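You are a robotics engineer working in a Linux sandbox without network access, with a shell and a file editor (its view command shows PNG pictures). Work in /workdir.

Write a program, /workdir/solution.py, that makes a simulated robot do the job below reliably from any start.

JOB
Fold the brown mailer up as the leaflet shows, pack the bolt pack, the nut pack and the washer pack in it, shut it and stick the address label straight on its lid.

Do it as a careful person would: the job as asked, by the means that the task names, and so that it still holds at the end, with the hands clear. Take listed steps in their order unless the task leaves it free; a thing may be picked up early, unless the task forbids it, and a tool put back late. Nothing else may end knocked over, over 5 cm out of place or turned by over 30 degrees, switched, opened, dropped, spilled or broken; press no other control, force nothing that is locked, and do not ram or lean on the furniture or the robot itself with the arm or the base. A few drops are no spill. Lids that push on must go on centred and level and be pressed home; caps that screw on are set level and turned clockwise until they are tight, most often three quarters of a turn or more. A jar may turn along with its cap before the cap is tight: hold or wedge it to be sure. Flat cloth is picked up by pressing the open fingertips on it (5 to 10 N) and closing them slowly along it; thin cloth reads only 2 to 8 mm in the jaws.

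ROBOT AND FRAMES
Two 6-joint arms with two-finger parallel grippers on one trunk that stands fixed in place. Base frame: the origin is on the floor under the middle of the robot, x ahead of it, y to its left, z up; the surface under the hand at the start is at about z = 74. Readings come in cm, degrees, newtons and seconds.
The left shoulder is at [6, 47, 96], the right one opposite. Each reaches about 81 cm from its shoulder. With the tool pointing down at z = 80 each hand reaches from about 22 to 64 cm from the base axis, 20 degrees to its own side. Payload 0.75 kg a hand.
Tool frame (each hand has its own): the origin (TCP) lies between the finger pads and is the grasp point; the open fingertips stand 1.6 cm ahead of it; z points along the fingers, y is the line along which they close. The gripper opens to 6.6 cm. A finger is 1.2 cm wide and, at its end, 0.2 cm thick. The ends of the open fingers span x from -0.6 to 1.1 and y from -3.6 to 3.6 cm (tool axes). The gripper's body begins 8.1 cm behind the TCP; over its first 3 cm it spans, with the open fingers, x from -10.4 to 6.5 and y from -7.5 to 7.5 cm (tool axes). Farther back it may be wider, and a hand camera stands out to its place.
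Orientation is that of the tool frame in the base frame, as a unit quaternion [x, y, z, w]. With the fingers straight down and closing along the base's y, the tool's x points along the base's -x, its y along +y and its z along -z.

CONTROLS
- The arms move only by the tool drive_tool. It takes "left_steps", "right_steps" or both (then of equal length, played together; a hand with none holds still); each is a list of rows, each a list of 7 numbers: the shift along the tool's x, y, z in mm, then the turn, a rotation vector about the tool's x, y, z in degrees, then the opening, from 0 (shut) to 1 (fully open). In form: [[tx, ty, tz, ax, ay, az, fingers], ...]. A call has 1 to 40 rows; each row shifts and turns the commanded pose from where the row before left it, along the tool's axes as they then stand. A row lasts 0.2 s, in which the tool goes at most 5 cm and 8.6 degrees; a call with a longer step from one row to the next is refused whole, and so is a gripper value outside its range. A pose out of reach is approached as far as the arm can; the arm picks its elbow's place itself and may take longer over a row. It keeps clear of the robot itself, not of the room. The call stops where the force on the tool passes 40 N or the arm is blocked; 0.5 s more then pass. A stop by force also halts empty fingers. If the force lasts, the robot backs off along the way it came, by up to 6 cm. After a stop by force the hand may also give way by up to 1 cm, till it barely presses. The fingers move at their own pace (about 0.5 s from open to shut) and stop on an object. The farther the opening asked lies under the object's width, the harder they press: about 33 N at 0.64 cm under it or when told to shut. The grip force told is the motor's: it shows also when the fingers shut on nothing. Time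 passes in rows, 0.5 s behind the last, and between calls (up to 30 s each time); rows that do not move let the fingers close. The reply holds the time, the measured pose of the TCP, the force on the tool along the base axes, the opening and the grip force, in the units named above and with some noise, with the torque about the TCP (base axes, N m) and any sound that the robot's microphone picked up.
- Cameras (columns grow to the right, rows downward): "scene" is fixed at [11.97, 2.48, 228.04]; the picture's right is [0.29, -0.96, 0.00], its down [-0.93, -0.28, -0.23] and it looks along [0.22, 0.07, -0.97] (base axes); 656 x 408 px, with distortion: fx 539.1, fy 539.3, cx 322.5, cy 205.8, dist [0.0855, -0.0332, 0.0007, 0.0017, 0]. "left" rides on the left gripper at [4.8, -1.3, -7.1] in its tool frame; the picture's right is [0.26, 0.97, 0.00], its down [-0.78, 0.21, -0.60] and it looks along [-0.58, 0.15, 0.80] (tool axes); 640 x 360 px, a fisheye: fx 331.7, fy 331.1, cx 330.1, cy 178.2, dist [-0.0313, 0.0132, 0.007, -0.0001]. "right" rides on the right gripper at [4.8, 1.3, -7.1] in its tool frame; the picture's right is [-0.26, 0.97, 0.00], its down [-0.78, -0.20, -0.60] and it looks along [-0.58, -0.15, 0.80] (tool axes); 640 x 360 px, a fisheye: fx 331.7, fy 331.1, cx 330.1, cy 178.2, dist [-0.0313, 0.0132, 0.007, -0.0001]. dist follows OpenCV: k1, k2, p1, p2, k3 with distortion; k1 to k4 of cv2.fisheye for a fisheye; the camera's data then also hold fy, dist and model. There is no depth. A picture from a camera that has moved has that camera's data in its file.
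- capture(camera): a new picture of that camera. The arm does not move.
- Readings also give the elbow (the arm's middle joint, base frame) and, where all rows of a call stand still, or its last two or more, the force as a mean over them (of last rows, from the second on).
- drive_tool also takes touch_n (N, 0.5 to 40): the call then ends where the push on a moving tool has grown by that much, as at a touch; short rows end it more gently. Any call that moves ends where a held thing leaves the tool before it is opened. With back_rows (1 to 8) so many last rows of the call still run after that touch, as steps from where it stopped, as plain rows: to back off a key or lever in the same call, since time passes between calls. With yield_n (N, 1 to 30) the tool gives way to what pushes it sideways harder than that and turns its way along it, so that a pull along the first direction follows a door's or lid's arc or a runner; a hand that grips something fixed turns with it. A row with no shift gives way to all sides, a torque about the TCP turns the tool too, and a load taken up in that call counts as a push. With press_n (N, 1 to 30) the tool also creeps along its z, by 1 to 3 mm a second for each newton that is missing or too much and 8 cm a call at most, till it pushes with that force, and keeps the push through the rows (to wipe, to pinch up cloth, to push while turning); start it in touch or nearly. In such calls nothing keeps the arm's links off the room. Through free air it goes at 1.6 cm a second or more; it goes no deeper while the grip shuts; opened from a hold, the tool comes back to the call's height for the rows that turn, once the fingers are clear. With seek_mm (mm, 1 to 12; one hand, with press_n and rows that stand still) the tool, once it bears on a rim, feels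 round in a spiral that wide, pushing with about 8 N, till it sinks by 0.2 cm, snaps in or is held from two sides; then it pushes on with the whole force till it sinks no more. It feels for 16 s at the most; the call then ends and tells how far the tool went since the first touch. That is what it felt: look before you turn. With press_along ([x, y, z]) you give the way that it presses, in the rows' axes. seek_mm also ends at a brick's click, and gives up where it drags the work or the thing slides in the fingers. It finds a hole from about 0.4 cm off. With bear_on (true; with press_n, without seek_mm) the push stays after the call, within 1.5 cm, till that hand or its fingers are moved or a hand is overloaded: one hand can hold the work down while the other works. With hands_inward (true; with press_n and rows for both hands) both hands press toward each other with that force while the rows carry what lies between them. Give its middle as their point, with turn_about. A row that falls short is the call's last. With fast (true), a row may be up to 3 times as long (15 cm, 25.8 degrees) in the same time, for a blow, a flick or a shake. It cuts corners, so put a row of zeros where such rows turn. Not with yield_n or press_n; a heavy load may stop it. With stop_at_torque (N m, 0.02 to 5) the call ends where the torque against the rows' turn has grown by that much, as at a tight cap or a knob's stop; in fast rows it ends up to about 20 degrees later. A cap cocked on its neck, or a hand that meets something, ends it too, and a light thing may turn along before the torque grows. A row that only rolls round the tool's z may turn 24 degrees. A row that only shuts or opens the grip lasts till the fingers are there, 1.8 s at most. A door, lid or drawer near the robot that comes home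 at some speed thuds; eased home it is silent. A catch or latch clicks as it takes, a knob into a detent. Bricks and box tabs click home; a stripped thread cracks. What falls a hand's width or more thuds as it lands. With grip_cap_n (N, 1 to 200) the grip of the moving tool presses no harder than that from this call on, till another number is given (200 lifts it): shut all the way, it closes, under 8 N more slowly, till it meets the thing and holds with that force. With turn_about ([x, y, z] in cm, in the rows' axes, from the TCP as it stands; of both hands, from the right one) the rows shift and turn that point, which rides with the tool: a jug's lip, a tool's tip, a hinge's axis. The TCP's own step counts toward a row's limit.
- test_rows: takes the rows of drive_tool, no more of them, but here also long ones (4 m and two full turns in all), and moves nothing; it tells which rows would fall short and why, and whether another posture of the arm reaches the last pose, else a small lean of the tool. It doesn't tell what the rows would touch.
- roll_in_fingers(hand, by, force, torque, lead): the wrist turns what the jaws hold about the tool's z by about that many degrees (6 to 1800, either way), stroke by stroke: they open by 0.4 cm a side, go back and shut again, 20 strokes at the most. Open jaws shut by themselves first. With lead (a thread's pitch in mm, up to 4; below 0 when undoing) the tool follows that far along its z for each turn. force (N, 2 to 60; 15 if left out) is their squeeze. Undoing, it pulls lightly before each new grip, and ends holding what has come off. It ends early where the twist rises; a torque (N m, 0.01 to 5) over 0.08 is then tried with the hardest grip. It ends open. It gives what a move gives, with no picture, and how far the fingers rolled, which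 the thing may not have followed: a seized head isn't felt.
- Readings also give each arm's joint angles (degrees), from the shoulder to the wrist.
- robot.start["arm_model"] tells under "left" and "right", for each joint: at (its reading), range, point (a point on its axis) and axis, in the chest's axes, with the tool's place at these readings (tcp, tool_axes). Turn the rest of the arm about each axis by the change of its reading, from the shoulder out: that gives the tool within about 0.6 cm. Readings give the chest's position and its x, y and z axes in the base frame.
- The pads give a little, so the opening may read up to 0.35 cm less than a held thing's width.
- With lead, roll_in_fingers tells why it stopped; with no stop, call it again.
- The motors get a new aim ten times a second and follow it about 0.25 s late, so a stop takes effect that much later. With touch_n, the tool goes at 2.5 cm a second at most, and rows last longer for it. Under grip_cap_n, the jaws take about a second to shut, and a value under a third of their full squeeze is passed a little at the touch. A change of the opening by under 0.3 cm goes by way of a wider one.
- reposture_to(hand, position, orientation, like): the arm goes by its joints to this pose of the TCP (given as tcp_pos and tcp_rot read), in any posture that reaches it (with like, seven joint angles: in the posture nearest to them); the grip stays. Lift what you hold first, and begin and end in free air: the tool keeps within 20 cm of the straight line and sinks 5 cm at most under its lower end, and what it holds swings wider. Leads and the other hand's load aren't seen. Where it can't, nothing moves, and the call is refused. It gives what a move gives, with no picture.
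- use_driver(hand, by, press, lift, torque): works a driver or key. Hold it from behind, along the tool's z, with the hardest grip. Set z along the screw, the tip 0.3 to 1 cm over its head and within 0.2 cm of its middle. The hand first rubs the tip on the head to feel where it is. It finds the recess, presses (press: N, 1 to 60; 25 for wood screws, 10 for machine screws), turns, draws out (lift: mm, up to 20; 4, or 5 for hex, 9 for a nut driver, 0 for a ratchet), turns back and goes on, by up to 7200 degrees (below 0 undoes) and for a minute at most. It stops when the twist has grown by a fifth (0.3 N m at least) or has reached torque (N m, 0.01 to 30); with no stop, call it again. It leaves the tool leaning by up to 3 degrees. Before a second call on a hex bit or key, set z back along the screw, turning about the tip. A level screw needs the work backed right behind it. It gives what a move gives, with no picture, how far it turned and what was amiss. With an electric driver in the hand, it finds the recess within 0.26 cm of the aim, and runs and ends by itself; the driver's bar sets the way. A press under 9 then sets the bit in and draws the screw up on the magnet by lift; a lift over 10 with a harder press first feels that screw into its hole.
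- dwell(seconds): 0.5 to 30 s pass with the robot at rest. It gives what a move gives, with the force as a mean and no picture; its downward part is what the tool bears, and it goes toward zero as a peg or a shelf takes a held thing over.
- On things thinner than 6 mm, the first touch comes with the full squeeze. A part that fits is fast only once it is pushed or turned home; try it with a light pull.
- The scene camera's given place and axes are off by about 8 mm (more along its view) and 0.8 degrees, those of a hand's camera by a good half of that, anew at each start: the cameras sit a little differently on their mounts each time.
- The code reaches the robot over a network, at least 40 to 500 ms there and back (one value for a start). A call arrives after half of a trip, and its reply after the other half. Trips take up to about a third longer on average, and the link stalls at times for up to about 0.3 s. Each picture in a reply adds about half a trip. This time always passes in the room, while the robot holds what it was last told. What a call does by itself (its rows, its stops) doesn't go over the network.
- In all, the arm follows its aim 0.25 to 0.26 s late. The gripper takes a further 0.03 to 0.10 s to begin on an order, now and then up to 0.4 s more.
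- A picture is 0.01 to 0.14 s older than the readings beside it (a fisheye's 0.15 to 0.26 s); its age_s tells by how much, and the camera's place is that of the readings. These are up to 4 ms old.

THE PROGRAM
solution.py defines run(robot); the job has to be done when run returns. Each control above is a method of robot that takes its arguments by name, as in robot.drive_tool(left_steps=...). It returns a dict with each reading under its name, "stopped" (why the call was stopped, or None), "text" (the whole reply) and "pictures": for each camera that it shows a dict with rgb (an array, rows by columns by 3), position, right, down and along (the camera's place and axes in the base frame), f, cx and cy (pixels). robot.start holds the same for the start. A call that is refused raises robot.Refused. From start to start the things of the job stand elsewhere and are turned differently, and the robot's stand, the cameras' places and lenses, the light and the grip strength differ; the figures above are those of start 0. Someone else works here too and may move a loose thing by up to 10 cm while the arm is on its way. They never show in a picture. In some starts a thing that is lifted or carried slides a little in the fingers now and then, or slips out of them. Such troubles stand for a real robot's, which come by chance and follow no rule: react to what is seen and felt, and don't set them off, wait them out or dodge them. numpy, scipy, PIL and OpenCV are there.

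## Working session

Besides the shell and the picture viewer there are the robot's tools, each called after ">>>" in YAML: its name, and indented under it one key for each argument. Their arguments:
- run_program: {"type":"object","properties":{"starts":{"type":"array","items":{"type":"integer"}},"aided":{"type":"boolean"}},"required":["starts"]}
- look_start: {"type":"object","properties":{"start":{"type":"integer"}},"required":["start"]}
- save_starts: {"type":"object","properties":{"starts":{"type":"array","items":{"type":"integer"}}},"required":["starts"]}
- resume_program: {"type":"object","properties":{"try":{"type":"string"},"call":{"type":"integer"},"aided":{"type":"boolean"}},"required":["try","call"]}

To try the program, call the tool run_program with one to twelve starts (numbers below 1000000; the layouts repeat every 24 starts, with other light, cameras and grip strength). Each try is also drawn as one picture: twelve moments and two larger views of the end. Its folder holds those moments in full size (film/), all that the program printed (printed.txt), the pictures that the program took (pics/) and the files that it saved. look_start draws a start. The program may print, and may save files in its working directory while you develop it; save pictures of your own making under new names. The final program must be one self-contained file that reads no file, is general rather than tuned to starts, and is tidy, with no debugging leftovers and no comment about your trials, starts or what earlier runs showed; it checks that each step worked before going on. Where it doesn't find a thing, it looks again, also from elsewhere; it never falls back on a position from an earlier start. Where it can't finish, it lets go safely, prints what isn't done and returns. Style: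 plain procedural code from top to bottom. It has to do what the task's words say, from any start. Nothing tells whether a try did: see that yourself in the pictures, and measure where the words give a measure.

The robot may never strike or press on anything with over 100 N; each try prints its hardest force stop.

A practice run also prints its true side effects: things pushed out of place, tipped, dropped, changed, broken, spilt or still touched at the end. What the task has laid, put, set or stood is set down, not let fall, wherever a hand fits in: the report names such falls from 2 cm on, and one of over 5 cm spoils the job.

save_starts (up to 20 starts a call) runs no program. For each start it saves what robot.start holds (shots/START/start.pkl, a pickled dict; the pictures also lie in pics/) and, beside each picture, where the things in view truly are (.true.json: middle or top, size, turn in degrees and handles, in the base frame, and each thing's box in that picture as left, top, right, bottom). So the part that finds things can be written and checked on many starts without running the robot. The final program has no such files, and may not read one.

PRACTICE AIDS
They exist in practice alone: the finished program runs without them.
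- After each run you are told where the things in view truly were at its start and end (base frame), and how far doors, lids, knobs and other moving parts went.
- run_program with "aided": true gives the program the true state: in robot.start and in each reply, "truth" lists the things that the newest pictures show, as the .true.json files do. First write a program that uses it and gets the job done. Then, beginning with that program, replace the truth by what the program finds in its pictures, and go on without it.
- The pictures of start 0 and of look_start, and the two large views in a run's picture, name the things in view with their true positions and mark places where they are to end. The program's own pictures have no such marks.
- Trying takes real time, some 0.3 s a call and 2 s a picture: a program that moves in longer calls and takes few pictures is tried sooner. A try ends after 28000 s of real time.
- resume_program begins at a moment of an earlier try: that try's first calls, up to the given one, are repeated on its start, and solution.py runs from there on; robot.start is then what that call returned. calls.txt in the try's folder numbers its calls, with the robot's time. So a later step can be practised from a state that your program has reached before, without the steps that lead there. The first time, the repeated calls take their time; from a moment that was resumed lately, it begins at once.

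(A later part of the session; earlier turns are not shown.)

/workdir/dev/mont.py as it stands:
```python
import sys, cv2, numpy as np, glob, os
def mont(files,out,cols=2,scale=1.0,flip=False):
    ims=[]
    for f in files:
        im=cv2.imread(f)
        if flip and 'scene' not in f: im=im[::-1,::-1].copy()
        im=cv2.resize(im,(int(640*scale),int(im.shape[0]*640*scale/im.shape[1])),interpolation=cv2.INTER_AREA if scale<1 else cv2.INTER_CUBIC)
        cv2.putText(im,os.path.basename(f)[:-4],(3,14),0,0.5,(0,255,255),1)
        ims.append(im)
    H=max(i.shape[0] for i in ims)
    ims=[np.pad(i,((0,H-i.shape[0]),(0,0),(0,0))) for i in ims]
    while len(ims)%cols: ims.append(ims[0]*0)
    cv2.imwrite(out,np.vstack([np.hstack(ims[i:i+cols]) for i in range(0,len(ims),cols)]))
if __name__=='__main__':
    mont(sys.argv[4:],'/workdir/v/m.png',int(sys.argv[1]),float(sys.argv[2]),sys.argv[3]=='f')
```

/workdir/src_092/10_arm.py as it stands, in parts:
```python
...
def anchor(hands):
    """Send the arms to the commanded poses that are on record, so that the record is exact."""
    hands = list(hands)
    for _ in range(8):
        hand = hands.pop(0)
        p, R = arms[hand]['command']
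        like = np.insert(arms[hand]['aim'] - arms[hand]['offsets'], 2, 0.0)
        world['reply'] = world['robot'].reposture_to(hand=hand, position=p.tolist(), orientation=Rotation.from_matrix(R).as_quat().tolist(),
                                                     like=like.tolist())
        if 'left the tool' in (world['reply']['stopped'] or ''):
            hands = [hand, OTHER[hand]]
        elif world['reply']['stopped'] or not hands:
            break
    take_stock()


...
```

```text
lay the washer pack aside: the left hand finds no way to [62.9 18.7 83.2]
lay the washer pack aside: the left hand finds no way to [62.9 18.7 83.2]
lay the washer pack aside: the left hand finds no way to [62.9 18.7 83.2]
Stopped (could not lay the washer pack aside). Not done: clear the table, fold the tray, pack the packs, shut the mailer, stick the label on.

start 148: the program ran to its end; ended at 1266 s after 781 calls; force stops 0; side effects: none; picture: runs/092_start148/film.png
truly, at the start (base frame, cm): brown mailer middle [43.3, -5.8, 74.1], turned -162.0 degrees; bolt pack middle [51.0, 37.4, 75.0], turned -168.0 degrees; brown mailer inside top [43.4, -6.2, 74.3], turned -162.0 degrees; nut pack middle [36.6, 14.1, 74.9], turned -34.0 degrees; washer pack middle [54.1, 29.2, 74.9], turned 157.0 degrees; address label middle [53.2, -38.4, 81.5], turned -75.0 degrees; brown mailer right outer wall middle [32.7, -9.3, 74.1], turned to -0.0 degrees (shut 90.0, open 0.0); brown mailer right wall top middle [30.1, -10.2, 74.1], turned to -0.0 degrees (shut 90.0, open 0.0); brown mailer right front ear middle [31.0, -1.9, 74.1], turned to -0.0 degrees (shut 90.0, open 0.0); brown mailer right inner wall middle [27.4, -11.0, 74.1], turned to -0.0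 degrees (shut 90.0, open 0.0); brown mailer right back ear middle [35.7, -16.2, 74.1], turned to 0.0 degrees (shut 90.0, open 0.0); brown mailer front wall middle [40.9, 1.4, 74.1], turned to 0.0 degrees (shut 90.0, open 0.0); brown mailer back wall middle [45.7, -13.1, 74.1], turned to -0.0 degrees (shut 90.0, open 0.0); brown mailer right lid wing middle [39.3, -23.2, 74.1], turned to 0.0 degrees (shut 90.0, open 0.0); brown mailer lid middle [48.0, -20.2, 74.1], turned to -0.0 degrees (shut 90.0, open 0.0); brown mailer left outer wall middle [53.9, -2.4, 74.1], turned to -0.0 degrees (shut 90.0, open 0.0)
truly, at the end (base frame, cm): brown mailer middle [36.4, 1.8, 74.1], turned -91.0 degrees; bolt pack middle [37.7, 5.2, 75.3], turned 180.0 degrees; brown mailer inside top [36.8, 1.8, 74.3], turned -91.0 degrees; nut pack middle [38.7, -1.7, 75.2], turned -8.0 degrees; washer pack middle [38.6, 4.9, 77.2], turned 0.0 degrees; address label middle [53.2, -38.4, 81.5], turned -75.0 degrees; brown mailer left lid wing middle [39.6, 8.9, 83.9], turned to 96.5 degrees (shut 90.0, open 0.0); brown mailer right lid wing middle [39.3, -6.1, 83.9], turned to 78.7 degrees (shut 90.0, open 0.0); label feeder middle [57.5, -37.2, 77.7], turned -75.0 degrees; brown mailer left wall top middle [36.6, 10.0, 79.1], turned to 94.1 degrees (shut 90.0, open 0.0); brown mailer tuck flap middle [38.3, 1.7, 88.9], turned to 83.0 degrees (shut 90.0, open 0.0); brown mailer left outer wall middle [36.6, 10.4, 76.7], turned to 89.4 degrees (shut 90.0, open 0.0); brown mailer right wall top middle [36.3, -6.5, 79.1], turned to 94.8 degrees (shut 90.0, open 0.0); brown mailer left inner wall middle [36.6, 9.7, 76.7], turned to 85.0 degrees (shut 90.0, open 0.0); brown mailer left front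 ear middle [33.6, 10.1, 76.6], turned to 89.4 degrees (shut 90.0, open 0.0); brown mailer lid middle [41.3, 1.7, 84.1], turned to 13.8 degrees (shut 90.0, open 0.0)
truly, parts that move: brown mailer right outer wall turns from 90 (shut) to 0 (open) degrees: -0 at the start, -0.2 to 90.5 on the way, 89.4 at the end; brown mailer right wall top turns from 90 (shut) to 0 (open) degrees: -0 at the start, -0.2 to 98.1 on the way, 94.8 at the end; brown mailer right front ear turns from 90 (shut) to 0 (open) degrees: -0 at the start, -27.1 to 161 on the way, 89.4 at the end; brown mailer right inner wall turns from 90 (shut) to 0 (open) degrees: -0 at the start, -0 to 109 on the way, 84.3 at the end; brown mailer right back ear turns from 90 (shut) to 0 (open) degrees: 0 at the start, 0 to 151.7 on the way, 89.4 at the end; brown mailer front wall turns from 90 (shut) to 0 (open) degrees: 0 at the start, -0.1 to 148.1 on the way, 88.1 at the end; brown mailer back wall turns from 90 (shut) to 0 (open) degrees: -0 at the start, -0 to 129.2 on the way, 85 at the end; brown mailer right lid wing turns from 90 (shut) to 0 (open) degrees: 0 at the start, -1.9 to 167.8 on the way, 78.7 at the end
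lay the bolt pack aside: the bolt pack is not in the fingers
check after "shut the lid": the mailer was not found
Stopped (could not shut the lid). Not done: shut the mailer, stick the label on.

start 149: the program ran to its end; ended at 1189 s after 666 calls; force stops 1, the hardest at 40 N; side effects: none; picture: runs/092_start149/film.png
truly, at the start (base frame, cm): brown mailer middle [44.5, -6.4, 74.1], turned 84.0 degrees; bolt pack middle [34.4, 15.1, 75.0], turned -94.0 degrees; brown mailer inside top [44.1, -6.3, 74.3], turned 84.0 degrees; nut pack middle [53.5, 22.5, 74.9], turned -57.0 degrees; washer pack middle [41.8, 34.0, 74.9], turned 128.0 degrees; address label middle [40.7, -33.3, 81.5], turned -109.0 degrees; brown mailer back wall middle [36.8, -5.6, 74.1], turned to -0.0 degrees (shut 90.0, open 0.0); brown mailer lid middle [29.4, -4.8, 74.1], turned to -0.0 degrees (shut 90.0, open 0.0); brown mailer left lid wing middle [28.3, -14.0, 74.1], turned to 0.0 degrees (shut 90.0, open 0.0); brown mailer left back ear middle [35.9, -16.0, 74.1], turned to 0.0 degrees (shut 90.0, open 0.0); brown mailer tuck flap middle [22.3, -4.1, 74.1], turned to -0.0 degrees (shut 90.0, open 0.0); brown mailer right lid wing middle [30.2, 4.4, 74.1], turned to 0.0 degrees (shut 90.0, open 0.0); brown mailer left outer wall middle [43.3, -17.4, 74.1], turned to -0.0 degrees (shut 90.0, open 0.0); brown mailer right back ear middle [38.0, 4.8, 74.1], turned to 0.0 degrees (shut 90.0, open 0.0); brown mailer left wall top middle [43.0, -20.2, 74.1], turned to -0.0 degrees (shut 90.0, open 0.0); brown mailer right outer wall middle [45.6, 4.7, 74.1], turned to -0.0 degrees (shut 90.0, open 0.0)
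truly, at the end (base frame, cm): brown mailer middle [41.5, 1.5, 74.1], turned -92.0 degrees; address label middle [42.1, 1.3, 79.5], turned -92.0 degrees; label feeder middle [44.9, -34.7, 77.7], turned -109.0 degrees; brown mailer left wall top middle [41.8, 9.8, 79.1], turned to 94.0 degrees (shut 90.0, open 0.0); brown mailer right wall top middle [41.2, -6.7, 79.1], turned to 93.7 degrees (shut 90.0, open 0.0); brown mailer left outer wall middle [41.8, 10.1, 76.7], turned to 89.5 degrees (shut 90.0, open 0.0); brown mailer left lid wing middle [41.6, 8.8, 77.6], turned to 95.5 degrees (shut 90.0, open 0.0); brown mailer left inner wall middle [41.8, 9.4, 76.7], turned to 85.1 degrees (shut 90.0, open 0.0); yellow refill tube middle [39.5, 56.7, 77.0], turned -76.0 degrees; brown mailer right outer wall middle [41.2, -7.1, 76.7], turned to 89.5 degrees (shut 90.0, open 0.0); red refill tube middle [46.2, 56.5, 77.0], turned -73.0 degrees; brown mailer right lid wing middle [41.1, -5.7, 77.6], turned to 96.5 degrees (shut 90.0, open 0.0); brown mailer right inner wall middle [41.2, -6.4, 76.7], turned to 85.5 degrees (shut 90.0, open 0.0); brown mailer lid middle [41.5, 1.5, 79.3], turned to 86.3 degrees (shut 90.0, open 0.0); blue refill tube middle [53.4, 56.6, 77.0], turned -95.0 degrees; brown mailer tuck flap middle [36.6, 1.7, 77.4], turned to 93.0 degrees (shut 90.0, open 0.0)
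truly, parts that move: brown mailer back wall turns from 90 (shut) to 0 (open) degrees: -0 at the start, -0.1 to 125.7 on the way, 91.5 at the end; brown mailer lid turns from 90 (shut) to 0 (open) degrees: -0 at the start, -1 to 91.2 on the way, 86.3 at the end; brown mailer left lid wing turns from 90 (shut) to 0 (open) degrees: 0 at the start, -12.9 to 166 on the way, 95.5 at the end; brown mailer left back ear turns from 90 (shut) to 0 (open) degrees: 0 at the start, -3.2 to 150.9 on the way, 89.4 at the end; brown mailer tuck flap turns from 90 (shut) to 0 (open) degrees: -0 at the start, -0 to 140.7 on the way, 93 at the end; brown mailer right lid wing turns from 90 (shut) to 0 (open) degrees: 0 at the start, -2 to 167.5 on the way, 96.5 at the end; brown mailer left outer wall turns from 90 (shut) to 0 (open) degrees: -0 at the start, -1 to 90.2 on the way, 89.5 at the end; brown mailer right back ear turns from 90 (shut) to 0 (open) degrees: 0 at the start, 0 to 153.1 on the way, 89.4 at the end
lay the nut pack aside: the nut pack is not in the fingers
slide the blank to its place: stopped in row 19 (left hand): the force on the tool passed its limit at 40 N (the readings are from after the stop); the commanded pose is now the measured one
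The mailer is folded, packed, shut and labelled.

start 150: the program ran to its end; ended at 1127 s after 622 calls; force stops 0; side effects: none; picture: runs/092_start150/film.png
truly, at the start (base frame, cm): brown mailer middle [40.5, -0.7, 74.1], turned 156.0 degrees; bolt pack middle [45.3, 17.8, 75.0], turned -157.0 degrees; brown mailer inside top [40.3, -1.1, 74.3], turned 156.0 degrees; nut pack middle [48.2, 33.0, 74.9], turned 88.0 degrees; washer pack middle [24.5, 18.6, 74.9], turned -90.0 degrees; address label middle [37.8, -34.1, 81.5], turned -122.0 degrees; brown mailer lid middle [34.3, -14.6, 74.1], turned to -0.0 degrees (shut 90.0, open 0.0); brown mailer back wall middle [37.4, -7.7, 74.1], turned to -0.0 degrees (shut 90.0, open 0.0); brown mailer right lid wing middle [25.8, -10.8, 74.1], turned to 0.0 degrees (shut 90.0, open 0.0); brown mailer tuck flap middle [31.3, -21.0, 74.1], turned to -0.0 degrees (shut 90.0, open 0.0); brown mailer right back ear middle [27.9, -3.3, 74.1], turned to 0.0 degrees (shut 90.0, open 0.0); brown mailer left lid wing middle [42.7, -18.4, 74.1], turned to 0.0 degrees (shut 90.0, open 0.0); brown mailer right front ear middle [34.1, 10.4, 74.1], turned to -0.0 degrees (shut 90.0, open 0.0); brown mailer left back ear middle [47.0, -11.9, 74.1], turned to 0.0 degrees (shut 90.0, open 0.0); brown mailer right outer wall middle [30.4, 3.8, 74.1], turned to -0.0 degrees (shut 90.0, open 0.0); brown mailer right wall top middle [27.8, 5.0, 74.1], turned to -0.0 degrees (shut 90.0, open 0.0)
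truly, at the end (base frame, cm): brown mailer middle [41.9, 1.6, 74.1], turned -92.0 degrees; brown mailer inside top [42.3, 1.6, 74.3], turned -92.0 degrees; address label middle [42.5, 1.3, 79.1], turned -93.0 degrees; label feeder middle [41.6, -36.5, 77.7], turned -122.0 degrees; brown mailer left wall top middle [42.3, 9.9, 79.2], turned to 83.7 degrees (shut 90.0, open 0.0); brown mailer left outer wall middle [42.3, 10.2, 76.7], turned to 89.5 degrees (shut 90.0, open 0.0); brown mailer right wall top middle [41.6, -6.7, 79.1], turned to 94.1 degrees (shut 90.0, open 0.0); brown mailer left inner wall middle [42.2, 9.5, 76.8], turned to 95.4 degrees (shut 90.0, open 0.0); brown mailer left lid wing middle [42.3, 8.8, 77.1], turned to 97.4 degrees (shut 90.0, open 0.0); red refill tube middle [41.2, 56.6, 77.0], turned -73.0 degrees; yellow refill tube middle [34.5, 56.7, 77.0], turned -76.0 degrees; brown mailer right outer wall middle [41.6, -7.0, 76.7], turned to 89.4 degrees (shut 90.0, open 0.0); brown mailer right inner wall middle [41.6, -6.3, 76.7], turned to 85.1 degrees (shut 90.0, open 0.0); brown mailer right lid wing middle [41.7, -5.6, 77.1], turned to 96.5 degrees (shut 90.0, open 0.0); blue refill tube middle [48.3, 56.6, 77.0], turned -95.0 degrees; brown mailer lid middle [42.0, 1.6, 78.9], turned to 91.7 degrees (shut 90.0, open 0.0)
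truly, parts that move: brown mailer lid turns from 90 (shut) to 0 (open) degrees: -0 at the start, -0.6 to 91.7 on the way, 91.7 at the end; brown mailer back wall turns from 90 (shut) to 0 (open) degrees: -0 at the start, -0 to 128.6 on the way, 91 at the end; brown mailer right lid wing turns from 90 (shut) to 0 (open) degrees: 0 at the start, -1.6 to 167.1 on the way, 96.5 at the end; brown mailer tuck flap turns from 90 (shut) to 0 (open) degrees: -0 at the start, -0 to 120.7 on the way, 87.7 at the end; brown mailer right back ear turns from 90 (shut) to 0 (open) degrees: 0 at the start, 0 to 150.1 on the way, 89.4 at the end; brown mailer left lid wing turns from 90 (shut) to 0 (open) degrees: 0 at the start, -14 to 168 on the way, 97.4 at the end; brown mailer right front ear turns from 90 (shut) to 0 (open) degrees: -0 at the start, -26.2 to 152.2 on the way, 89.4 at the end; brown mailer left back ear turns from 90 (shut) to 0 (open) degrees: 0 at the start, -3.2 to 150.1 on the way, 89.4 at the end
The mailer is folded, packed, shut and labelled.

start 152: the program ran to its end; ended at 1110 s after 668 calls; force stops 0; side effects: none; picture: runs/092_start152/film.png
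truly, at the start (base frame, cm): brown mailer middle [42.7, -12.0, 74.1], turned 65.0 degrees; bolt pack middle [67.6, 17.8, 75.0], turned 44.0 degrees; brown mailer inside top [42.3, -11.8, 74.3], turned 65.0 degrees; nut pack middle [55.5, 13.5, 74.9], turned -89.0 degrees; washer pack middle [33.8, 14.6, 74.9], turned 121.0 degrees; address label middle [57.9, -39.0, 81.5], turned -90.0 degrees; brown mailer left outer wall middle [38.0, -22.1, 74.1], turned to -0.0 degrees (shut 90.0, open 0.0); brown mailer left wall top middle [36.8, -24.6, 74.1], turned to 0.0 degrees (shut 90.0, open 0.0); brown mailer left front ear middle [45.1, -24.6, 74.1], turned to -0.0 degrees (shut 90.0, open 0.0); brown mailer left inner wall middle [35.7, -27.1, 74.1], turned to 0.0 degrees (shut 90.0, open 0.0); brown mailer left back ear middle [31.5, -18.3, 74.1], turned to 0.0 degrees (shut 90.0, open 0.0); brown mailer front wall middle [49.6, -15.2, 74.1], turned to 0.0 degrees (shut 90.0, open 0.0); brown mailer back wall middle [35.7, -8.8, 74.1], turned to -0.0 degrees (shut 90.0, open 0.0); brown mailer right lid wing middle [32.7, 2.8, 74.1], turned to 0.0 degrees (shut 90.0, open 0.0); brown mailer left lid wing middle [25.0, -14.0, 74.1], turned to 0.0 degrees (shut 90.0, open 0.0); brown mailer right back ear middle [40.3, 0.7, 74.1], turned to 0.0 degrees (shut 90.0, open 0.0)
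truly, at the end (base frame, cm): brown mailer middle [42.3, 1.9, 74.1], turned -90.0 degrees; brown mailer inside top [42.7, 1.9, 74.3], turned -90.0 degrees; address label middle [42.8, 1.7, 79.1], turned -91.0 degrees; brown mailer left wall top middle [42.4, 10.2, 79.2], turned to 90.1 degrees (shut 90.0, open 0.0); brown mailer left outer wall middle [42.4, 10.6, 76.7], turned to 89.4 degrees (shut 90.0, open 0.0); brown mailer left inner wall middle [42.4, 9.8, 76.7], turned to 89.1 degrees (shut 90.0, open 0.0); brown mailer left lid wing middle [42.4, 9.2, 77.1], turned to 97.4 degrees (shut 90.0, open 0.0); brown mailer right wall top middle [42.3, -6.3, 79.1], turned to 94.1 degrees (shut 90.0, open 0.0); yellow refill tube middle [44.5, 56.7, 77.0], turned -76.0 degrees; label feeder middle [62.4, -38.9, 77.7], turned -90.0 degrees; brown mailer right outer wall middle [42.3, -6.7, 76.7], turned to 89.4 degrees (shut 90.0, open 0.0); brown mailer right inner wall middle [42.3, -5.9, 76.7], turned to 85.1 degrees (shut 90.0, open 0.0); brown mailer right lid wing middle [42.3, -5.3, 77.1], turned to 96.0 degrees (shut 90.0, open 0.0); red refill tube middle [51.2, 56.6, 77.0], turned -73.0 degrees; brown mailer lid middle [42.4, 1.9, 78.9], turned to 91.5 degrees (shut 90.0, open 0.0); brown mailer front wall middle [37.1, 2.0, 76.6], turned to 88.4 degrees (shut 90.0, open 0.0)
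truly, parts that move: brown mailer left outer wall turns from 90 (shut) to 0 (open) degrees: -0 at the start, -0.2 to 89.9 on the way, 89.4 at the end; brown mailer left wall top turns from 90 (shut) to 0 (open) degrees: 0 at the start, -0.1 to 98.2 on the way, 90.1 at the end; brown mailer left front ear turns from 90 (shut) to 0 (open) degrees: -0 at the start, -28.2 to 161.3 on the way, 89.4 at the end; brown mailer left inner wall turns from 90 (shut) to 0 (open) degrees: 0 at the start, 0 to 108.4 on the way, 89.1 at the end; brown mailer left back ear turns from 90 (shut) to 0 (open) degrees: 0 at the start, -3.2 to 146.5 on the way, 89.4 at the end; brown mailer front wall turns from 90 (shut) to 0 (open) degrees: 0 at the start, -0.1 to 148.9 on the way, 88.4 at the end; brown mailer back wall turns from 90 (shut) to 0 (open) degrees: -0 at the start, -0 to 127.5 on the way, 91.1 at the end; brown mailer right lid wing turns from 90 (shut) to 0 (open) degrees: 0 at the start, -1.6 to 172 on the way, 96 at the end
The mailer is folded, packed, shut and labelled.

start 153: the program ran to its end; ended at 1446 s after 698 calls; force stops 1, the hardest at 40 N; side effects: none; picture: runs/092_start153/film.png
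truly, at the start (base frame, cm): brown mailer middle [35.3, -9.4, 74.1], turned -79.0 degrees; bolt pack middle [49.6, 14.9, 75.0], turned 52.0 degrees; brown mailer inside top [35.7, -9.3, 74.3], turned -79.0 degrees; nut pack middle [39.8, 17.0, 74.9], turned -108.0 degrees; washer pack middle [52.6, 25.6, 74.9], turned -7.0 degrees; address label middle [45.0, -28.2, 81.5], turned -118.0 degrees; brown mailer left inner wall middle [32.3, 7.0, 74.1], turned to 0.0 degrees (shut 90.0, open 0.0); brown mailer left wall top middle [32.8, 4.3, 74.1], turned to -0.0 degrees (shut 90.0, open 0.0); brown mailer left back ear middle [40.8, 2.3, 74.1], turned to 0.0 degrees (shut 90.0, open 0.0); brown mailer right outer wall middle [37.3, -20.3, 74.1], turned to -0.0 degrees (shut 90.0, open 0.0); brown mailer right wall top middle [37.9, -23.1, 74.1], turned to -0.0 degrees (shut 90.0, open 0.0); brown mailer right inner wall middle [38.4, -25.8, 74.1], turned to 0.0 degrees (shut 90.0, open 0.0); brown mailer left outer wall middle [33.3, 1.5, 74.1], turned to -0.0 degrees (shut 90.0, open 0.0); brown mailer right back ear middle [44.6, -18.3, 74.1], turned to 0.0 degrees (shut 90.0, open 0.0); brown mailer right front ear middle [29.8, -21.1, 74.1], turned to -0.0 degrees (shut 90.0, open 0.0); label feeder middle [48.9, -30.3, 77.7], turned -118.0 degrees
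truly, at the end (base frame, cm): brown mailer middle [42.4, 3.3, 74.1], turned -90.0 degrees; bolt pack middle [43.5, 6.3, 75.3], turned 0.0 degrees; brown mailer inside top [42.8, 3.3, 74.3], turned -90.0 degrees; nut pack middle [44.5, 0.1, 75.2], turned -179.0 degrees; washer pack middle [44.4, 5.9, 77.2], turned -1.0 degrees; address label middle [45.0, -28.2, 81.5], turned -118.0 degrees; label feeder middle [48.9, -30.3, 77.7], turned -118.0 degrees; brown mailer left wall top middle [42.4, 11.6, 79.2], turned to 89.4 degrees (shut 90.0, open 0.0); brown mailer left lid wing middle [42.2, 10.5, 78.1], turned to 99.6 degrees (shut 90.0, open 0.0); brown mailer left outer wall middle [42.4, 11.9, 76.7], turned to 89.4 degrees (shut 90.0, open 0.0); brown mailer left inner wall middle [42.4, 11.2, 76.7], turned to 89.7 degrees (shut 90.0, open 0.0); yellow refill tube middle [39.5, 56.7, 77.0], turned -76.0 degrees; brown mailer right wall top middle [42.4, -4.9, 79.1], turned to 93.2 degrees (shut 90.0, open 0.0); brown mailer lid middle [42.6, 3.3, 79.9], turned to 81.6 degrees (shut 90.0, open 0.0); brown mailer tuck flap middle [37.6, 3.3, 78.4], turned to 95.9 degrees (shut 90.0, open 0.0); brown mailer right lid wing middle [42.2, -3.9, 78.1], turned to 96.2 degrees (shut 90.0, open 0.0)
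truly, parts that move: brown mailer left inner wall turns from 90 (shut) to 0 (open) degrees: 0 at the start, -0.1 to 109.7 on the way, 89.7 at the end; brown mailer left wall top turns from 90 (shut) to 0 (open) degrees: -0 at the start, -0.1 to 98.2 on the way, 89.4 at the end; brown mailer left back ear turns from 90 (shut) to 0 (open) degrees: 0 at the start, -8.3 to 152.6 on the way, 89.4 at the end; brown mailer right outer wall turns from 90 (shut) to 0 (open) degrees: -0 at the start, -0.3 to 90.2 on the way, 89.4 at the end; brown mailer right wall top turns from 90 (shut) to 0 (open) degrees: -0 at the start, -0.1 to 98.8 on the way, 93.2 at the end; brown mailer right inner wall turns from 90 (shut) to 0 (open) degrees: 0 at the start, 0 to 109 on the way, 85.9 at the end; brown mailer left outer wall turns from 90 (shut) to 0 (open) degrees: -0 at the start, -1 to 89.9 on the way, 89.4 at the end; brown mailer right back ear turns from 90 (shut) to 0 (open) degrees: 0 at the start, 0 to 148.3 on the way, 89.4 at the end
lift the front wall: stopped in row 2 (right hand): the force on the tool passed its limit at 40 N (the readings are from after the stop); the commanded pose is now the measured one
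Stopped (could not shut the lid). Not done: shut the mailer, stick the label on.

start 155: the program ran to its end; ended at 953 s after 582 calls; force stops 0; side effects: none; picture: runs/092_start155/film.png
truly, at the start (base frame, cm): brown mailer middle [30.1, 2.2, 74.1], turned -82.0 degrees; bolt pack middle [46.0, 26.0, 75.0], turned 56.0 degrees; brown mailer inside top [30.5, 2.3, 74.3], turned -82.0 degrees; nut pack middle [60.7, 34.5, 74.9], turned 49.0 degrees; washer pack middle [49.6, 16.9, 74.9], turned -40.0 degrees; address label middle [43.7, -35.5, 81.5], turned -99.0 degrees; brown mailer right outer wall middle [31.7, -8.8, 74.1], turned to -0.0 degrees (shut 90.0, open 0.0); brown mailer right front ear middle [24.1, -9.2, 74.1], turned to -0.0 degrees (shut 90.0, open 0.0); brown mailer right wall top middle [32.1, -11.6, 74.1], turned to -0.0 degrees (shut 90.0, open 0.0); brown mailer front wall middle [22.5, 1.1, 74.1], turned to 0.0 degrees (shut 90.0, open 0.0); brown mailer right inner wall middle [32.5, -14.3, 74.1], turned to 0.0 degrees (shut 90.0, open 0.0); brown mailer right back ear middle [39.0, -7.0, 74.1], turned to 0.0 degrees (shut 90.0, open 0.0); brown mailer back wall middle [37.7, 3.3, 74.1], turned to -0.0 degrees (shut 90.0, open 0.0); brown mailer right lid wing middle [46.5, -4.7, 74.1], turned to 0.0 degrees (shut 90.0, open 0.0); brown mailer left inner wall middle [27.7, 18.7, 74.1], turned to 0.0 degrees (shut 90.0, open 0.0); brown mailer left front ear middle [21.1, 11.5, 74.1], turned to -0.0 degrees (shut 90.0, open 0.0)
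truly, at the end (base frame, cm): brown mailer middle [43.8, 2.2, 74.1], turned -91.0 degrees; brown mailer inside top [44.2, 2.2, 74.3], turned -91.0 degrees; address label middle [44.1, 2.3, 79.1], turned -91.0 degrees; label feeder middle [48.2, -36.2, 77.7], turned -99.0 degrees; brown mailer left wall top middle [43.9, 10.5, 79.1], turned to 93.0 degrees (shut 90.0, open 0.0); brown mailer left outer wall middle [43.9, 10.8, 76.7], turned to 89.4 degrees (shut 90.0, open 0.0); brown mailer left inner wall middle [43.9, 10.1, 76.7], turned to 86.1 degrees (shut 90.0, open 0.0); brown mailer left lid wing middle [43.9, 9.5, 77.1], turned to 96.1 degrees (shut 90.0, open 0.0); brown mailer right wall top middle [43.7, -6.1, 79.1], turned to 94.4 degrees (shut 90.0, open 0.0); brown mailer right outer wall middle [43.7, -6.4, 76.7], turned to 89.5 degrees (shut 90.0, open 0.0); brown mailer right inner wall middle [43.7, -5.7, 76.7], turned to 84.7 degrees (shut 90.0, open 0.0); brown mailer right lid wing middle [43.8, -5.0, 77.1], turned to 97.7 degrees (shut 90.0, open 0.0); brown mailer lid middle [43.9, 2.2, 78.9], turned to 91.9 degrees (shut 90.0, open 0.0); red refill tube middle [41.2, 61.6, 77.0], turned -73.0 degrees; brown mailer front wall middle [38.6, 2.3, 76.6], turned to 88.2 degrees (shut 90.0, open 0.0); brown mailer tuck flap middle [38.9, 2.2, 76.5], turned to 87.5 degrees (shut 90.0, open 0.0)
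truly, parts that move: brown mailer right outer wall turns from 90 (shut) to 0 (open) degrees: -0 at the start, -0 to 90.1 on the way, 89.5 at the end; brown mailer right front ear turns from 90 (shut) to 0 (open) degrees: -0 at the start, -28.7 to 165.8 on the way, 89.5 at the end; brown mailer right wall top turns from 90 (shut) to 0 (open) degrees: -0 at the start, -0.1 to 98.4 on the way, 94.4 at the end; brown mailer front wall turns from 90 (shut) to 0 (open) degrees: 0 at the start, 0 to 149 on the way, 88.2 at the end; brown mailer right inner wall turns from 90 (shut) to 0 (open) degrees: 0 at the start, 0 to 108.4 on the way, 84.7 at the end; brown mailer right back ear turns from 90 (shut) to 0 (open) degrees: 0 at the start, 0 to 152.5 on the way, 89.4 at the end; brown mailer back wall turns from 90 (shut) to 0 (open) degrees: -0 at the start, -0.1 to 130.9 on the way, 90.8 at the end; brown mailer right lid wing turns from 90 (shut) to 0 (open) degrees: 0 at the start, -1.8 to 168.7 on the way, 97.7 at the end
pack the bolt pack: the bolt pack is not in the fingers
The mailer is folded, packed, shut and labelled.

start 157: the program ran to its end; ended at 936 s after 542 calls; force stops 0; side effects: none; picture: runs/092_start157/film.png
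truly, at the start (base frame, cm): brown mailer middle [37.6, -4.2, 74.1], turned -65.0 degrees; bolt pack middle [46.7, 17.8, 75.0], turned 123.0 degrees; brown mailer inside top [38.0, -4.1, 74.3], turned -65.0 degrees; nut pack middle [34.1, 33.1, 74.9], turned -129.0 degrees; washer pack middle [43.4, 35.8, 74.9], turned -35.0 degrees; address label middle [44.9, -34.0, 81.5], turned -123.0 degrees; brown mailer left inner wall middle [30.7, 10.9, 74.1], turned to 0.0 degrees (shut 90.0, open 0.0); brown mailer left back ear middle [40.1, 8.4, 74.1], turned to 0.0 degrees (shut 90.0, open 0.0); brown mailer left wall top middle [31.8, 8.4, 74.1], turned to -0.0 degrees (shut 90.0, open 0.0); brown mailer left lid wing middle [47.6, 10.5, 74.1], turned to 0.0 degrees (shut 90.0, open 0.0); brown mailer left outer wall middle [33.0, 5.9, 74.1], turned to -0.0 degrees (shut 90.0, open 0.0); brown mailer front wall middle [30.7, -7.4, 74.1], turned to 0.0 degrees (shut 90.0, open 0.0); brown mailer left front ear middle [26.4, 2.1, 74.1], turned to -0.0 degrees (shut 90.0, open 0.0); brown mailer right front ear middle [35.2, -16.9, 74.1], turned to -0.0 degrees (shut 90.0, open 0.0); brown mailer back wall middle [44.6, -1.0, 74.1], turned to -0.0 degrees (shut 90.0, open 0.0); brown mailer lid middle [51.4, 2.1, 74.1], turned to -0.0 degrees (shut 90.0, open 0.0)
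truly, at the end (base frame, cm): brown mailer inside top [43.1, 1.1, 74.3], turned -88.0 degrees; address label middle [42.9, 1.1, 79.1], turned -88.0 degrees; label feeder middle [48.7, -36.5, 77.7], turned -123.0 degrees; brown mailer left wall top middle [42.4, 9.4, 79.2], turned to 86.0 degrees (shut 90.0, open 0.0); brown mailer right wall top middle [43.0, -7.2, 79.1], turned to 94.2 degrees (shut 90.0, open 0.0); brown mailer left outer wall middle [42.4, 9.7, 76.7], turned to 89.4 degrees (shut 90.0, open 0.0); brown mailer left inner wall middle [42.4, 9.0, 76.8], turned to 93.2 degrees (shut 90.0, open 0.0); brown mailer left lid wing middle [42.5, 8.3, 77.1], turned to 96.7 degrees (shut 90.0, open 0.0); brown mailer right outer wall middle [43.0, -7.5, 76.7], turned to 89.5 degrees (shut 90.0, open 0.0); brown mailer right inner wall middle [43.0, -6.8, 76.7], turned to 85.0 degrees (shut 90.0, open 0.0); brown mailer right lid wing middle [43.0, -6.2, 77.1], turned to 96.1 degrees (shut 90.0, open 0.0); red refill tube middle [41.2, 61.5, 77.0], turned -73.0 degrees; yellow refill tube middle [34.5, 61.7, 77.0], turned -76.0 degrees; brown mailer lid middle [42.7, 1.1, 78.9], turned to 91.3 degrees (shut 90.0, open 0.0); blue refill tube middle [48.4, 61.6, 77.0], turned -95.0 degrees; brown mailer front wall middle [37.5, 0.9, 76.6], turned to 87.8 degrees (shut 90.0, open 0.0)
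truly, parts that move: brown mailer left inner wall turns from 90 (shut) to 0 (open) degrees: 0 at the start, 0 to 109.6 on the way, 93.2 at the end; brown mailer left back ear turns from 90 (shut) to 0 (open) degrees: 0 at the start, -3.2 to 147.5 on the way, 89.4 at the end; brown mailer left wall top turns from 90 (shut) to 0 (open) degrees: -0 at the start, -0.2 to 98.8 on the way, 86 at the end; brown mailer left lid wing turns from 90 (shut) to 0 (open) degrees: 0 at the start, -12.4 to 167.5 on the way, 96.7 at the end; brown mailer left outer wall turns from 90 (shut) to 0 (open) degrees: -0 at the start, -0.7 to 89.9 on the way, 89.4 at the end; brown mailer front wall turns from 90 (shut) to 0 (open) degrees: 0 at the start, 0 to 148.8 on the way, 87.8 at the end; brown mailer left front ear turns from 90 (shut) to 0 (open) degrees: -0 at the start, -28.2 to 156.9 on the way, 89.4 at the end; brown mailer right front ear turns from 90 (shut) to 0 (open) degrees: -0 at the start, -28.2 to 167.1 on the way, 89.4 at the end
The mailer is folded, packed, shut and labelled.

start 160: the program ran to its end; ended at 1002 s after 604 calls; force stops 0; side effects: none; picture: runs/092_start160/film.png
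truly, at the start (base frame, cm): brown mailer middle [37.9, -5.6, 74.1], turned -114.0 degrees; bolt pack middle [33.3, 39.1, 75.0], turned -14.0 degrees; brown mailer inside top [38.2, -5.8, 74.3], turned -114.0 degrees; nut pack middle [24.6, 8.7, 74.9], turned 101.0 degrees; washer pack middle [55.6, 19.3, 74.9], turned -156.0 degrees; address label middle [34.9, -39.3, 81.5], turned -69.0 degrees; brown mailer right outer wall middle [33.3, -15.7, 74.1], turned to -0.0 degrees (shut 90.0, open 0.0); brown mailer front wall middle [30.9, -2.4, 74.1], turned to 0.0 degrees (shut 90.0, open 0.0); brown mailer right front ear middle [26.7, -12.0, 74.1], turned to -0.0 degrees (shut 90.0, open 0.0); brown mailer right wall top middle [32.1, -18.3, 74.1], turned to -0.0 degrees (shut 90.0, open 0.0); brown mailer back wall middle [44.9, -8.8, 74.1], turned to -0.0 degrees (shut 90.0, open 0.0); brown mailer right back ear middle [40.4, -18.2, 74.1], turned to 0.0 degrees (shut 90.0, open 0.0); brown mailer right inner wall middle [31.0, -20.8, 74.1], turned to 0.0 degrees (shut 90.0, open 0.0); brown mailer left outer wall middle [42.5, 4.5, 74.1], turned to -0.0 degrees (shut 90.0, open 0.0); brown mailer left front ear middle [35.4, 7.0, 74.1], turned to -0.0 degrees (shut 90.0, open 0.0); brown mailer right lid wing middle [47.9, -20.3, 74.1], turned to 0.0 degrees (shut 90.0, open 0.0)
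truly, at the end (base frame, cm): brown mailer middle [42.5, 2.0, 74.1], turned -89.0 degrees; brown mailer inside top [42.9, 2.0, 74.3], turned -89.0 degrees; address label middle [42.7, 1.9, 79.1], turned -89.0 degrees; label feeder middle [39.1, -37.7, 77.7], turned -69.0 degrees; brown mailer left wall top middle [42.3, 10.3, 79.2], turned to 83.5 degrees (shut 90.0, open 0.0); brown mailer left outer wall middle [42.3, 10.6, 76.7], turned to 89.5 degrees (shut 90.0, open 0.0); brown mailer left inner wall middle [42.3, 9.9, 76.8], turned to 95.6 degrees (shut 90.0, open 0.0); brown mailer left lid wing middle [42.4, 9.2, 77.1], turned to 97.3 degrees (shut 90.0, open 0.0); brown mailer right wall top middle [42.7, -6.3, 79.1], turned to 94.2 degrees (shut 90.0, open 0.0); brown mailer right outer wall middle [42.7, -6.6, 76.7], turned to 89.5 degrees (shut 90.0, open 0.0); brown mailer right inner wall middle [42.7, -5.9, 76.7], turned to 85.0 degrees (shut 90.0, open 0.0); brown mailer right lid wing middle [42.7, -5.2, 77.1], turned to 98.9 degrees (shut 90.0, open 0.0); brown mailer lid middle [42.6, 2.0, 78.9], turned to 91.8 degrees (shut 90.0, open 0.0); red refill tube middle [41.2, 61.5, 77.0], turned -73.0 degrees; yellow refill tube middle [34.5, 61.7, 77.0], turned -76.0 degrees; brown mailer front wall middle [37.3, 1.9, 76.6], turned to 88.5 degrees (shut 90.0, open 0.0)
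truly, parts that move: brown mailer right outer wall turns from 90 (shut) to 0 (open) degrees: -0 at the start, -0.1 to 90.5 on the way, 89.5 at the end; brown mailer front wall turns from 90 (shut) to 0 (open) degrees: 0 at the start, 0 to 149.3 on the way, 88.5 at the end; brown mailer right front ear turns from 90 (shut) to 0 (open) degrees: -0 at the start, -29.8 to 162.9 on the way, 89.4 at the end; brown mailer right wall top turns from 90 (shut) to 0 (open) degrees: -0 at the start, -0.2 to 98.5 on the way, 94.2 at the end; brown mailer back wall turns from 90 (shut) to 0 (open) degrees: -0 at the start, -0 to 131.7 on the way, 90.9 at the end; brown mailer right back ear turns from 90 (shut) to 0 (open) degrees: 0 at the start, 0 to 154.1 on the way, 89.4 at the end; brown mailer right inner wall turns from 90 (shut) to 0 (open) degrees: 0 at the start, 0 to 109.7 on the way, 85 at the end; brown mailer left outer wall turns from 90 (shut) to 0 (open) degrees: -0 at the start, -0.4 to 90 on the way, 89.5 at the end
The mailer is folded, packed, shut and labelled.

start 161: the program ran to its end; ended at 1044 s after 586 calls; force stops 0; side effects: none; picture: runs/092_start161/film.png
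truly, at the start (base frame, cm): brown mailer middle [29.2, -4.2, 74.1], turned -71.0 degrees; bolt pack middle [37.5, 22.4, 75.0], turned -145.0 degrees; brown mailer inside top [29.6, -4.1, 74.3], turned -71.0 degrees; nut pack middle [56.3, 9.7, 74.9], turned 99.0 degrees; washer pack middle [37.3, 34.4, 74.9], turned -177.0 degrees; address label middle [29.6, -31.6, 81.5], turned -107.0 degrees; brown mailer right outer wall middle [32.9, -14.7, 74.1], turned to -0.0 degrees (shut 90.0, open 0.0); brown mailer right back ear middle [39.7, -11.6, 74.1], turned to 0.0 degrees (shut 90.0, open 0.0); brown mailer right wall top middle [33.8, -17.4, 74.1], turned to -0.0 degrees (shut 90.0, open 0.0); brown mailer back wall middle [36.5, -1.7, 74.1], turned to -0.0 degrees (shut 90.0, open 0.0); brown mailer right inner wall middle [34.7, -20.0, 74.1], turned to 0.0 degrees (shut 90.0, open 0.0); brown mailer right front ear middle [25.6, -16.6, 74.1], turned to -0.0 degrees (shut 90.0, open 0.0); brown mailer front wall middle [22.0, -6.7, 74.1], turned to 0.0 degrees (shut 90.0, open 0.0); brown mailer right lid wing middle [46.7, -7.9, 74.1], turned to 0.0 degrees (shut 90.0, open 0.0); brown mailer left lid wing middle [40.6, 9.5, 74.1], turned to 0.0 degrees (shut 90.0, open 0.0); brown mailer left back ear middle [32.9, 8.1, 74.1], turned to 0.0 degrees (shut 90.0, open 0.0)
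truly, at the end (base frame, cm): brown mailer middle [41.3, 1.9, 74.1], turned -92.0 degrees; address label middle [41.7, 1.8, 79.1], turned -92.0 degrees; label feeder middle [33.9, -32.9, 77.7], turned -107.0 degrees; brown mailer left wall top middle [41.6, 10.2, 79.2], turned to 84.4 degrees (shut 90.0, open 0.0); brown mailer left outer wall middle [41.6, 10.5, 76.7], turned to 89.4 degrees (shut 90.0, open 0.0); brown mailer left inner wall middle [41.6, 9.8, 76.8], turned to 94.7 degrees (shut 90.0, open 0.0); brown mailer left lid wing middle [41.6, 9.2, 77.1], turned to 95.9 degrees (shut 90.0, open 0.0); brown mailer right wall top middle [41.0, -6.3, 79.1], turned to 94.7 degrees (shut 90.0, open 0.0); brown mailer right outer wall middle [41.0, -6.7, 76.7], turned to 89.5 degrees (shut 90.0, open 0.0); brown mailer right inner wall middle [41.0, -6.0, 76.7], turned to 84.4 degrees (shut 90.0, open 0.0); brown mailer right lid wing middle [41.1, -5.4, 77.1], turned to 95.4 degrees (shut 90.0, open 0.0); brown mailer lid middle [41.3, 1.9, 78.9], turned to 91.2 degrees (shut 90.0, open 0.0); red refill tube middle [41.2, 61.6, 77.0], turned -73.0 degrees; yellow refill tube middle [34.5, 61.7, 77.0], turned -76.0 degrees; brown mailer front wall middle [36.1, 2.1, 76.6], turned to 88.7 degrees (shut 90.0, open 0.0); brown mailer tuck flap middle [36.4, 2.1, 76.5], turned to 88.3 degrees (shut 90.0, open 0.0)
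truly, parts that move: brown mailer right outer wall turns from 90 (shut) to 0 (open) degrees: -0 at the start, -0.1 to 90.5 on the way, 89.5 at the end; brown mailer right back ear turns from 90 (shut) to 0 (open) degrees: 0 at the start, 0 to 153.2 on the way, 89.4 at the end; brown mailer right wall top turns from 90 (shut) to 0 (open) degrees: -0 at the start, -1 to 98.3 on the way, 94.7 at the end; brown mailer back wall turns from 90 (shut) to 0 (open) degrees: -0 at the start, -0.1 to 129.1 on the way, 91.5 at the end; brown mailer right inner wall turns from 90 (shut) to 0 (open) degrees: 0 at the start, -0.1 to 109.2 on the way, 84.4 at the end; brown mailer right front ear turns from 90 (shut) to 0 (open) degrees: -0 at the start, -27.8 to 161.7 on the way, 89.4 at the end; brown mailer front wall turns from 90 (shut) to 0 (open) degrees: 0 at the start, 0 to 148.6 on the way, 88.7 at the end; brown mailer right lid wing turns from 90 (shut) to 0 (open) degrees: 0 at the start, -1.8 to 165.5 on the way, 95.4 at the end
The mailer is folded, packed, shut and labelled.
```

```bash
cd /workdir; ls runs/092_start148 runs/092_start148/film; tail -3 runs/092_start148/calls.txt | cut -c1-300; for s in 148 149 153 155; do echo == $s; grep -n "" runs/092_start$s/calls.txt | awk 'NR>1' | cut -d: -f2- | awk '{print}' | tail -n +440 | cut -c1-60 | awk '{printf "%s | ", $0} END{print ""}' | sed -E 's/drive_tool/D/g; s/reposture_to/R/g; s/capture/C/g; s/dwell/W/g; s/ +/ /g' | cut -c1-100; done; cat /tmp/lidtrack.py; cat /tmp/mont.py
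```

```text
runs/092_start148:
calls.txt
film
film.png
pics
printed.txt
solution.py

runs/092_start148/film:
00_0s.png
01_48s.png
02_83s.png
03_132s.png
04_206s.png
05_294s.png
06_450s.png
07_588s.png
08_723s.png
09_893s.png
10_1044s.png
11_1266s.png
779 1261.4 s capture
780 1264.3 s reposture_to
781 1265.9 s reposture_to
== 148
441 733.3 s W | 442 733.4 s C | 443 735.8 s R | 444 736.9 s D | 445 738.8 s R | 446 740.0 s W | 447 
== 149
441 773.5 s C | 442 775.0 s D | 443 777.7 s D | 444 778.8 s D | 445 781.7 s D | 446 782.8 s D | 447 
== 153
441 914.2 s D | 442 918.1 s D | 443 919.9 s W | 444 920.4 s C | 445 923.4 s R | 446 924.8 s D | 447 
== 155
441 677.6 s D | 442 679.0 s D | 443 680.0 s D | 444 682.7 s R | 445 684.3 s D | 446 690.5 s D | 447 
import sys, glob, json, re, cv2, numpy as np, importlib.util
spec=importlib.util.spec_from_file_location('S','/workdir/src_081/final.py'); S=importlib.util.module_from_spec(spec); spec.loader.exec_module(S)
from scipy.spatial.transform import Rotation
S.camera_pose=lambda p,*a,**k:(np.array(p['position']),Rotation.from_matrix(np.column_stack([p['right'],p['down'],p['along']])).as_matrix())
S.holds=lambda h:False
A=dict.fromkeys(S.CREASES,90.0); A.update({'front':86,'back':91,'left wing':97,'right wing':97})
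def load(f):
    p=json.load(open(f[:-3]+'json')); p['rgb']=cv2.imread(f)[:,:,::-1]; p['camera']='left'; return S.balanced(p)
for run in sys.argv[1:]:
    S.world.clear(); S.world.update(table=74.0)
    fs=sorted(glob.glob('/workdir/runs/%s/pics/*_left.png'%run))[-30:]
    sel=[f for f in fs if (lambda j:j['position'][2]<91 and j['position'][0]<36 and abs(j['along'][2])<0.5)(json.load(open(f[:-3]+'json')))]
    out=[]; pose=None
    for f in sel[:8]:
        v=[S.as_view(load(f))]
        spread=np.r_[2.,2.,8.,1.5,4,4,[15. if n in('lid','flap') else 2. for n in S.CREASES]]
        if pose is None:
            st=S.state_of(np.array([42.5,2,-90.]),{**A,'lid':22,'flap':105})
            poses=[]
            for dz in (-1.5,0,1.5):
                s=st.copy(); s[3]=dz; poses+=[x[:6] for x in S.search_place(v[0],s)[:2]]
            combos=[(20,105),(3,65)]
        else:
            poses=[pose,pose+[1.5,0,0,0,0,0]]; combos=[(l,fl) for l in (20,35,52,72) for fl in (70,100,122)]
        fits=[]
        for p in poses:
            for l,fl in combos:
                s=S.state_of(p[:3],{**A,'lid':l,'flap':fl}); s[3:6]=p[3:6]
                s=S.refine(v,s,s,spread,(20,12,7,4,3)); fits.append((*S.agreement(v,s),s))
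        sc,q,s=max(fits,key=lambda r:r[0]); first=pose is None; pose=s[:6]
        if first: p0=pose
        a=dict(zip(S.CREASES,s[6:]))
        out.append('%s l%d f%d dx%.1f q%.2f'%(f.split('/')[-1][:3],a['lid'],a['flap'],pose[0]-p0[0],q))
    print(run[-3:],' | '.join(out),flush=True)
import sys, cv2, numpy as np
out=sys.argv[1]; cols=int(sys.argv[2]); ims=[]
for a in sys.argv[3:]:
    run,names=a.split(':')
    for n in names.split(','):
        import glob
        f=glob.glob('/workdir/runs/%s/pics/%s_*.png'%(run,n))[0]
        im=cv2.imread(f)
        im=np.clip((im/255.)**0.75*255,0,255).astype(np.uint8)
        im=cv2.resize(im,(480,270),interpolation=cv2.INTER_AREA)
        cv2.putText(im,run[-3:]+' '+n,(4,16),0,0.55,(0,255,255),2)
        ims.append(im)
while len(ims)%cols: ims.append(ims[0]*0)
cv2.imwrite(out,np.vstack([np.hstack(ims[i:i+cols]) for i in range(0,len(ims),cols)]))
```

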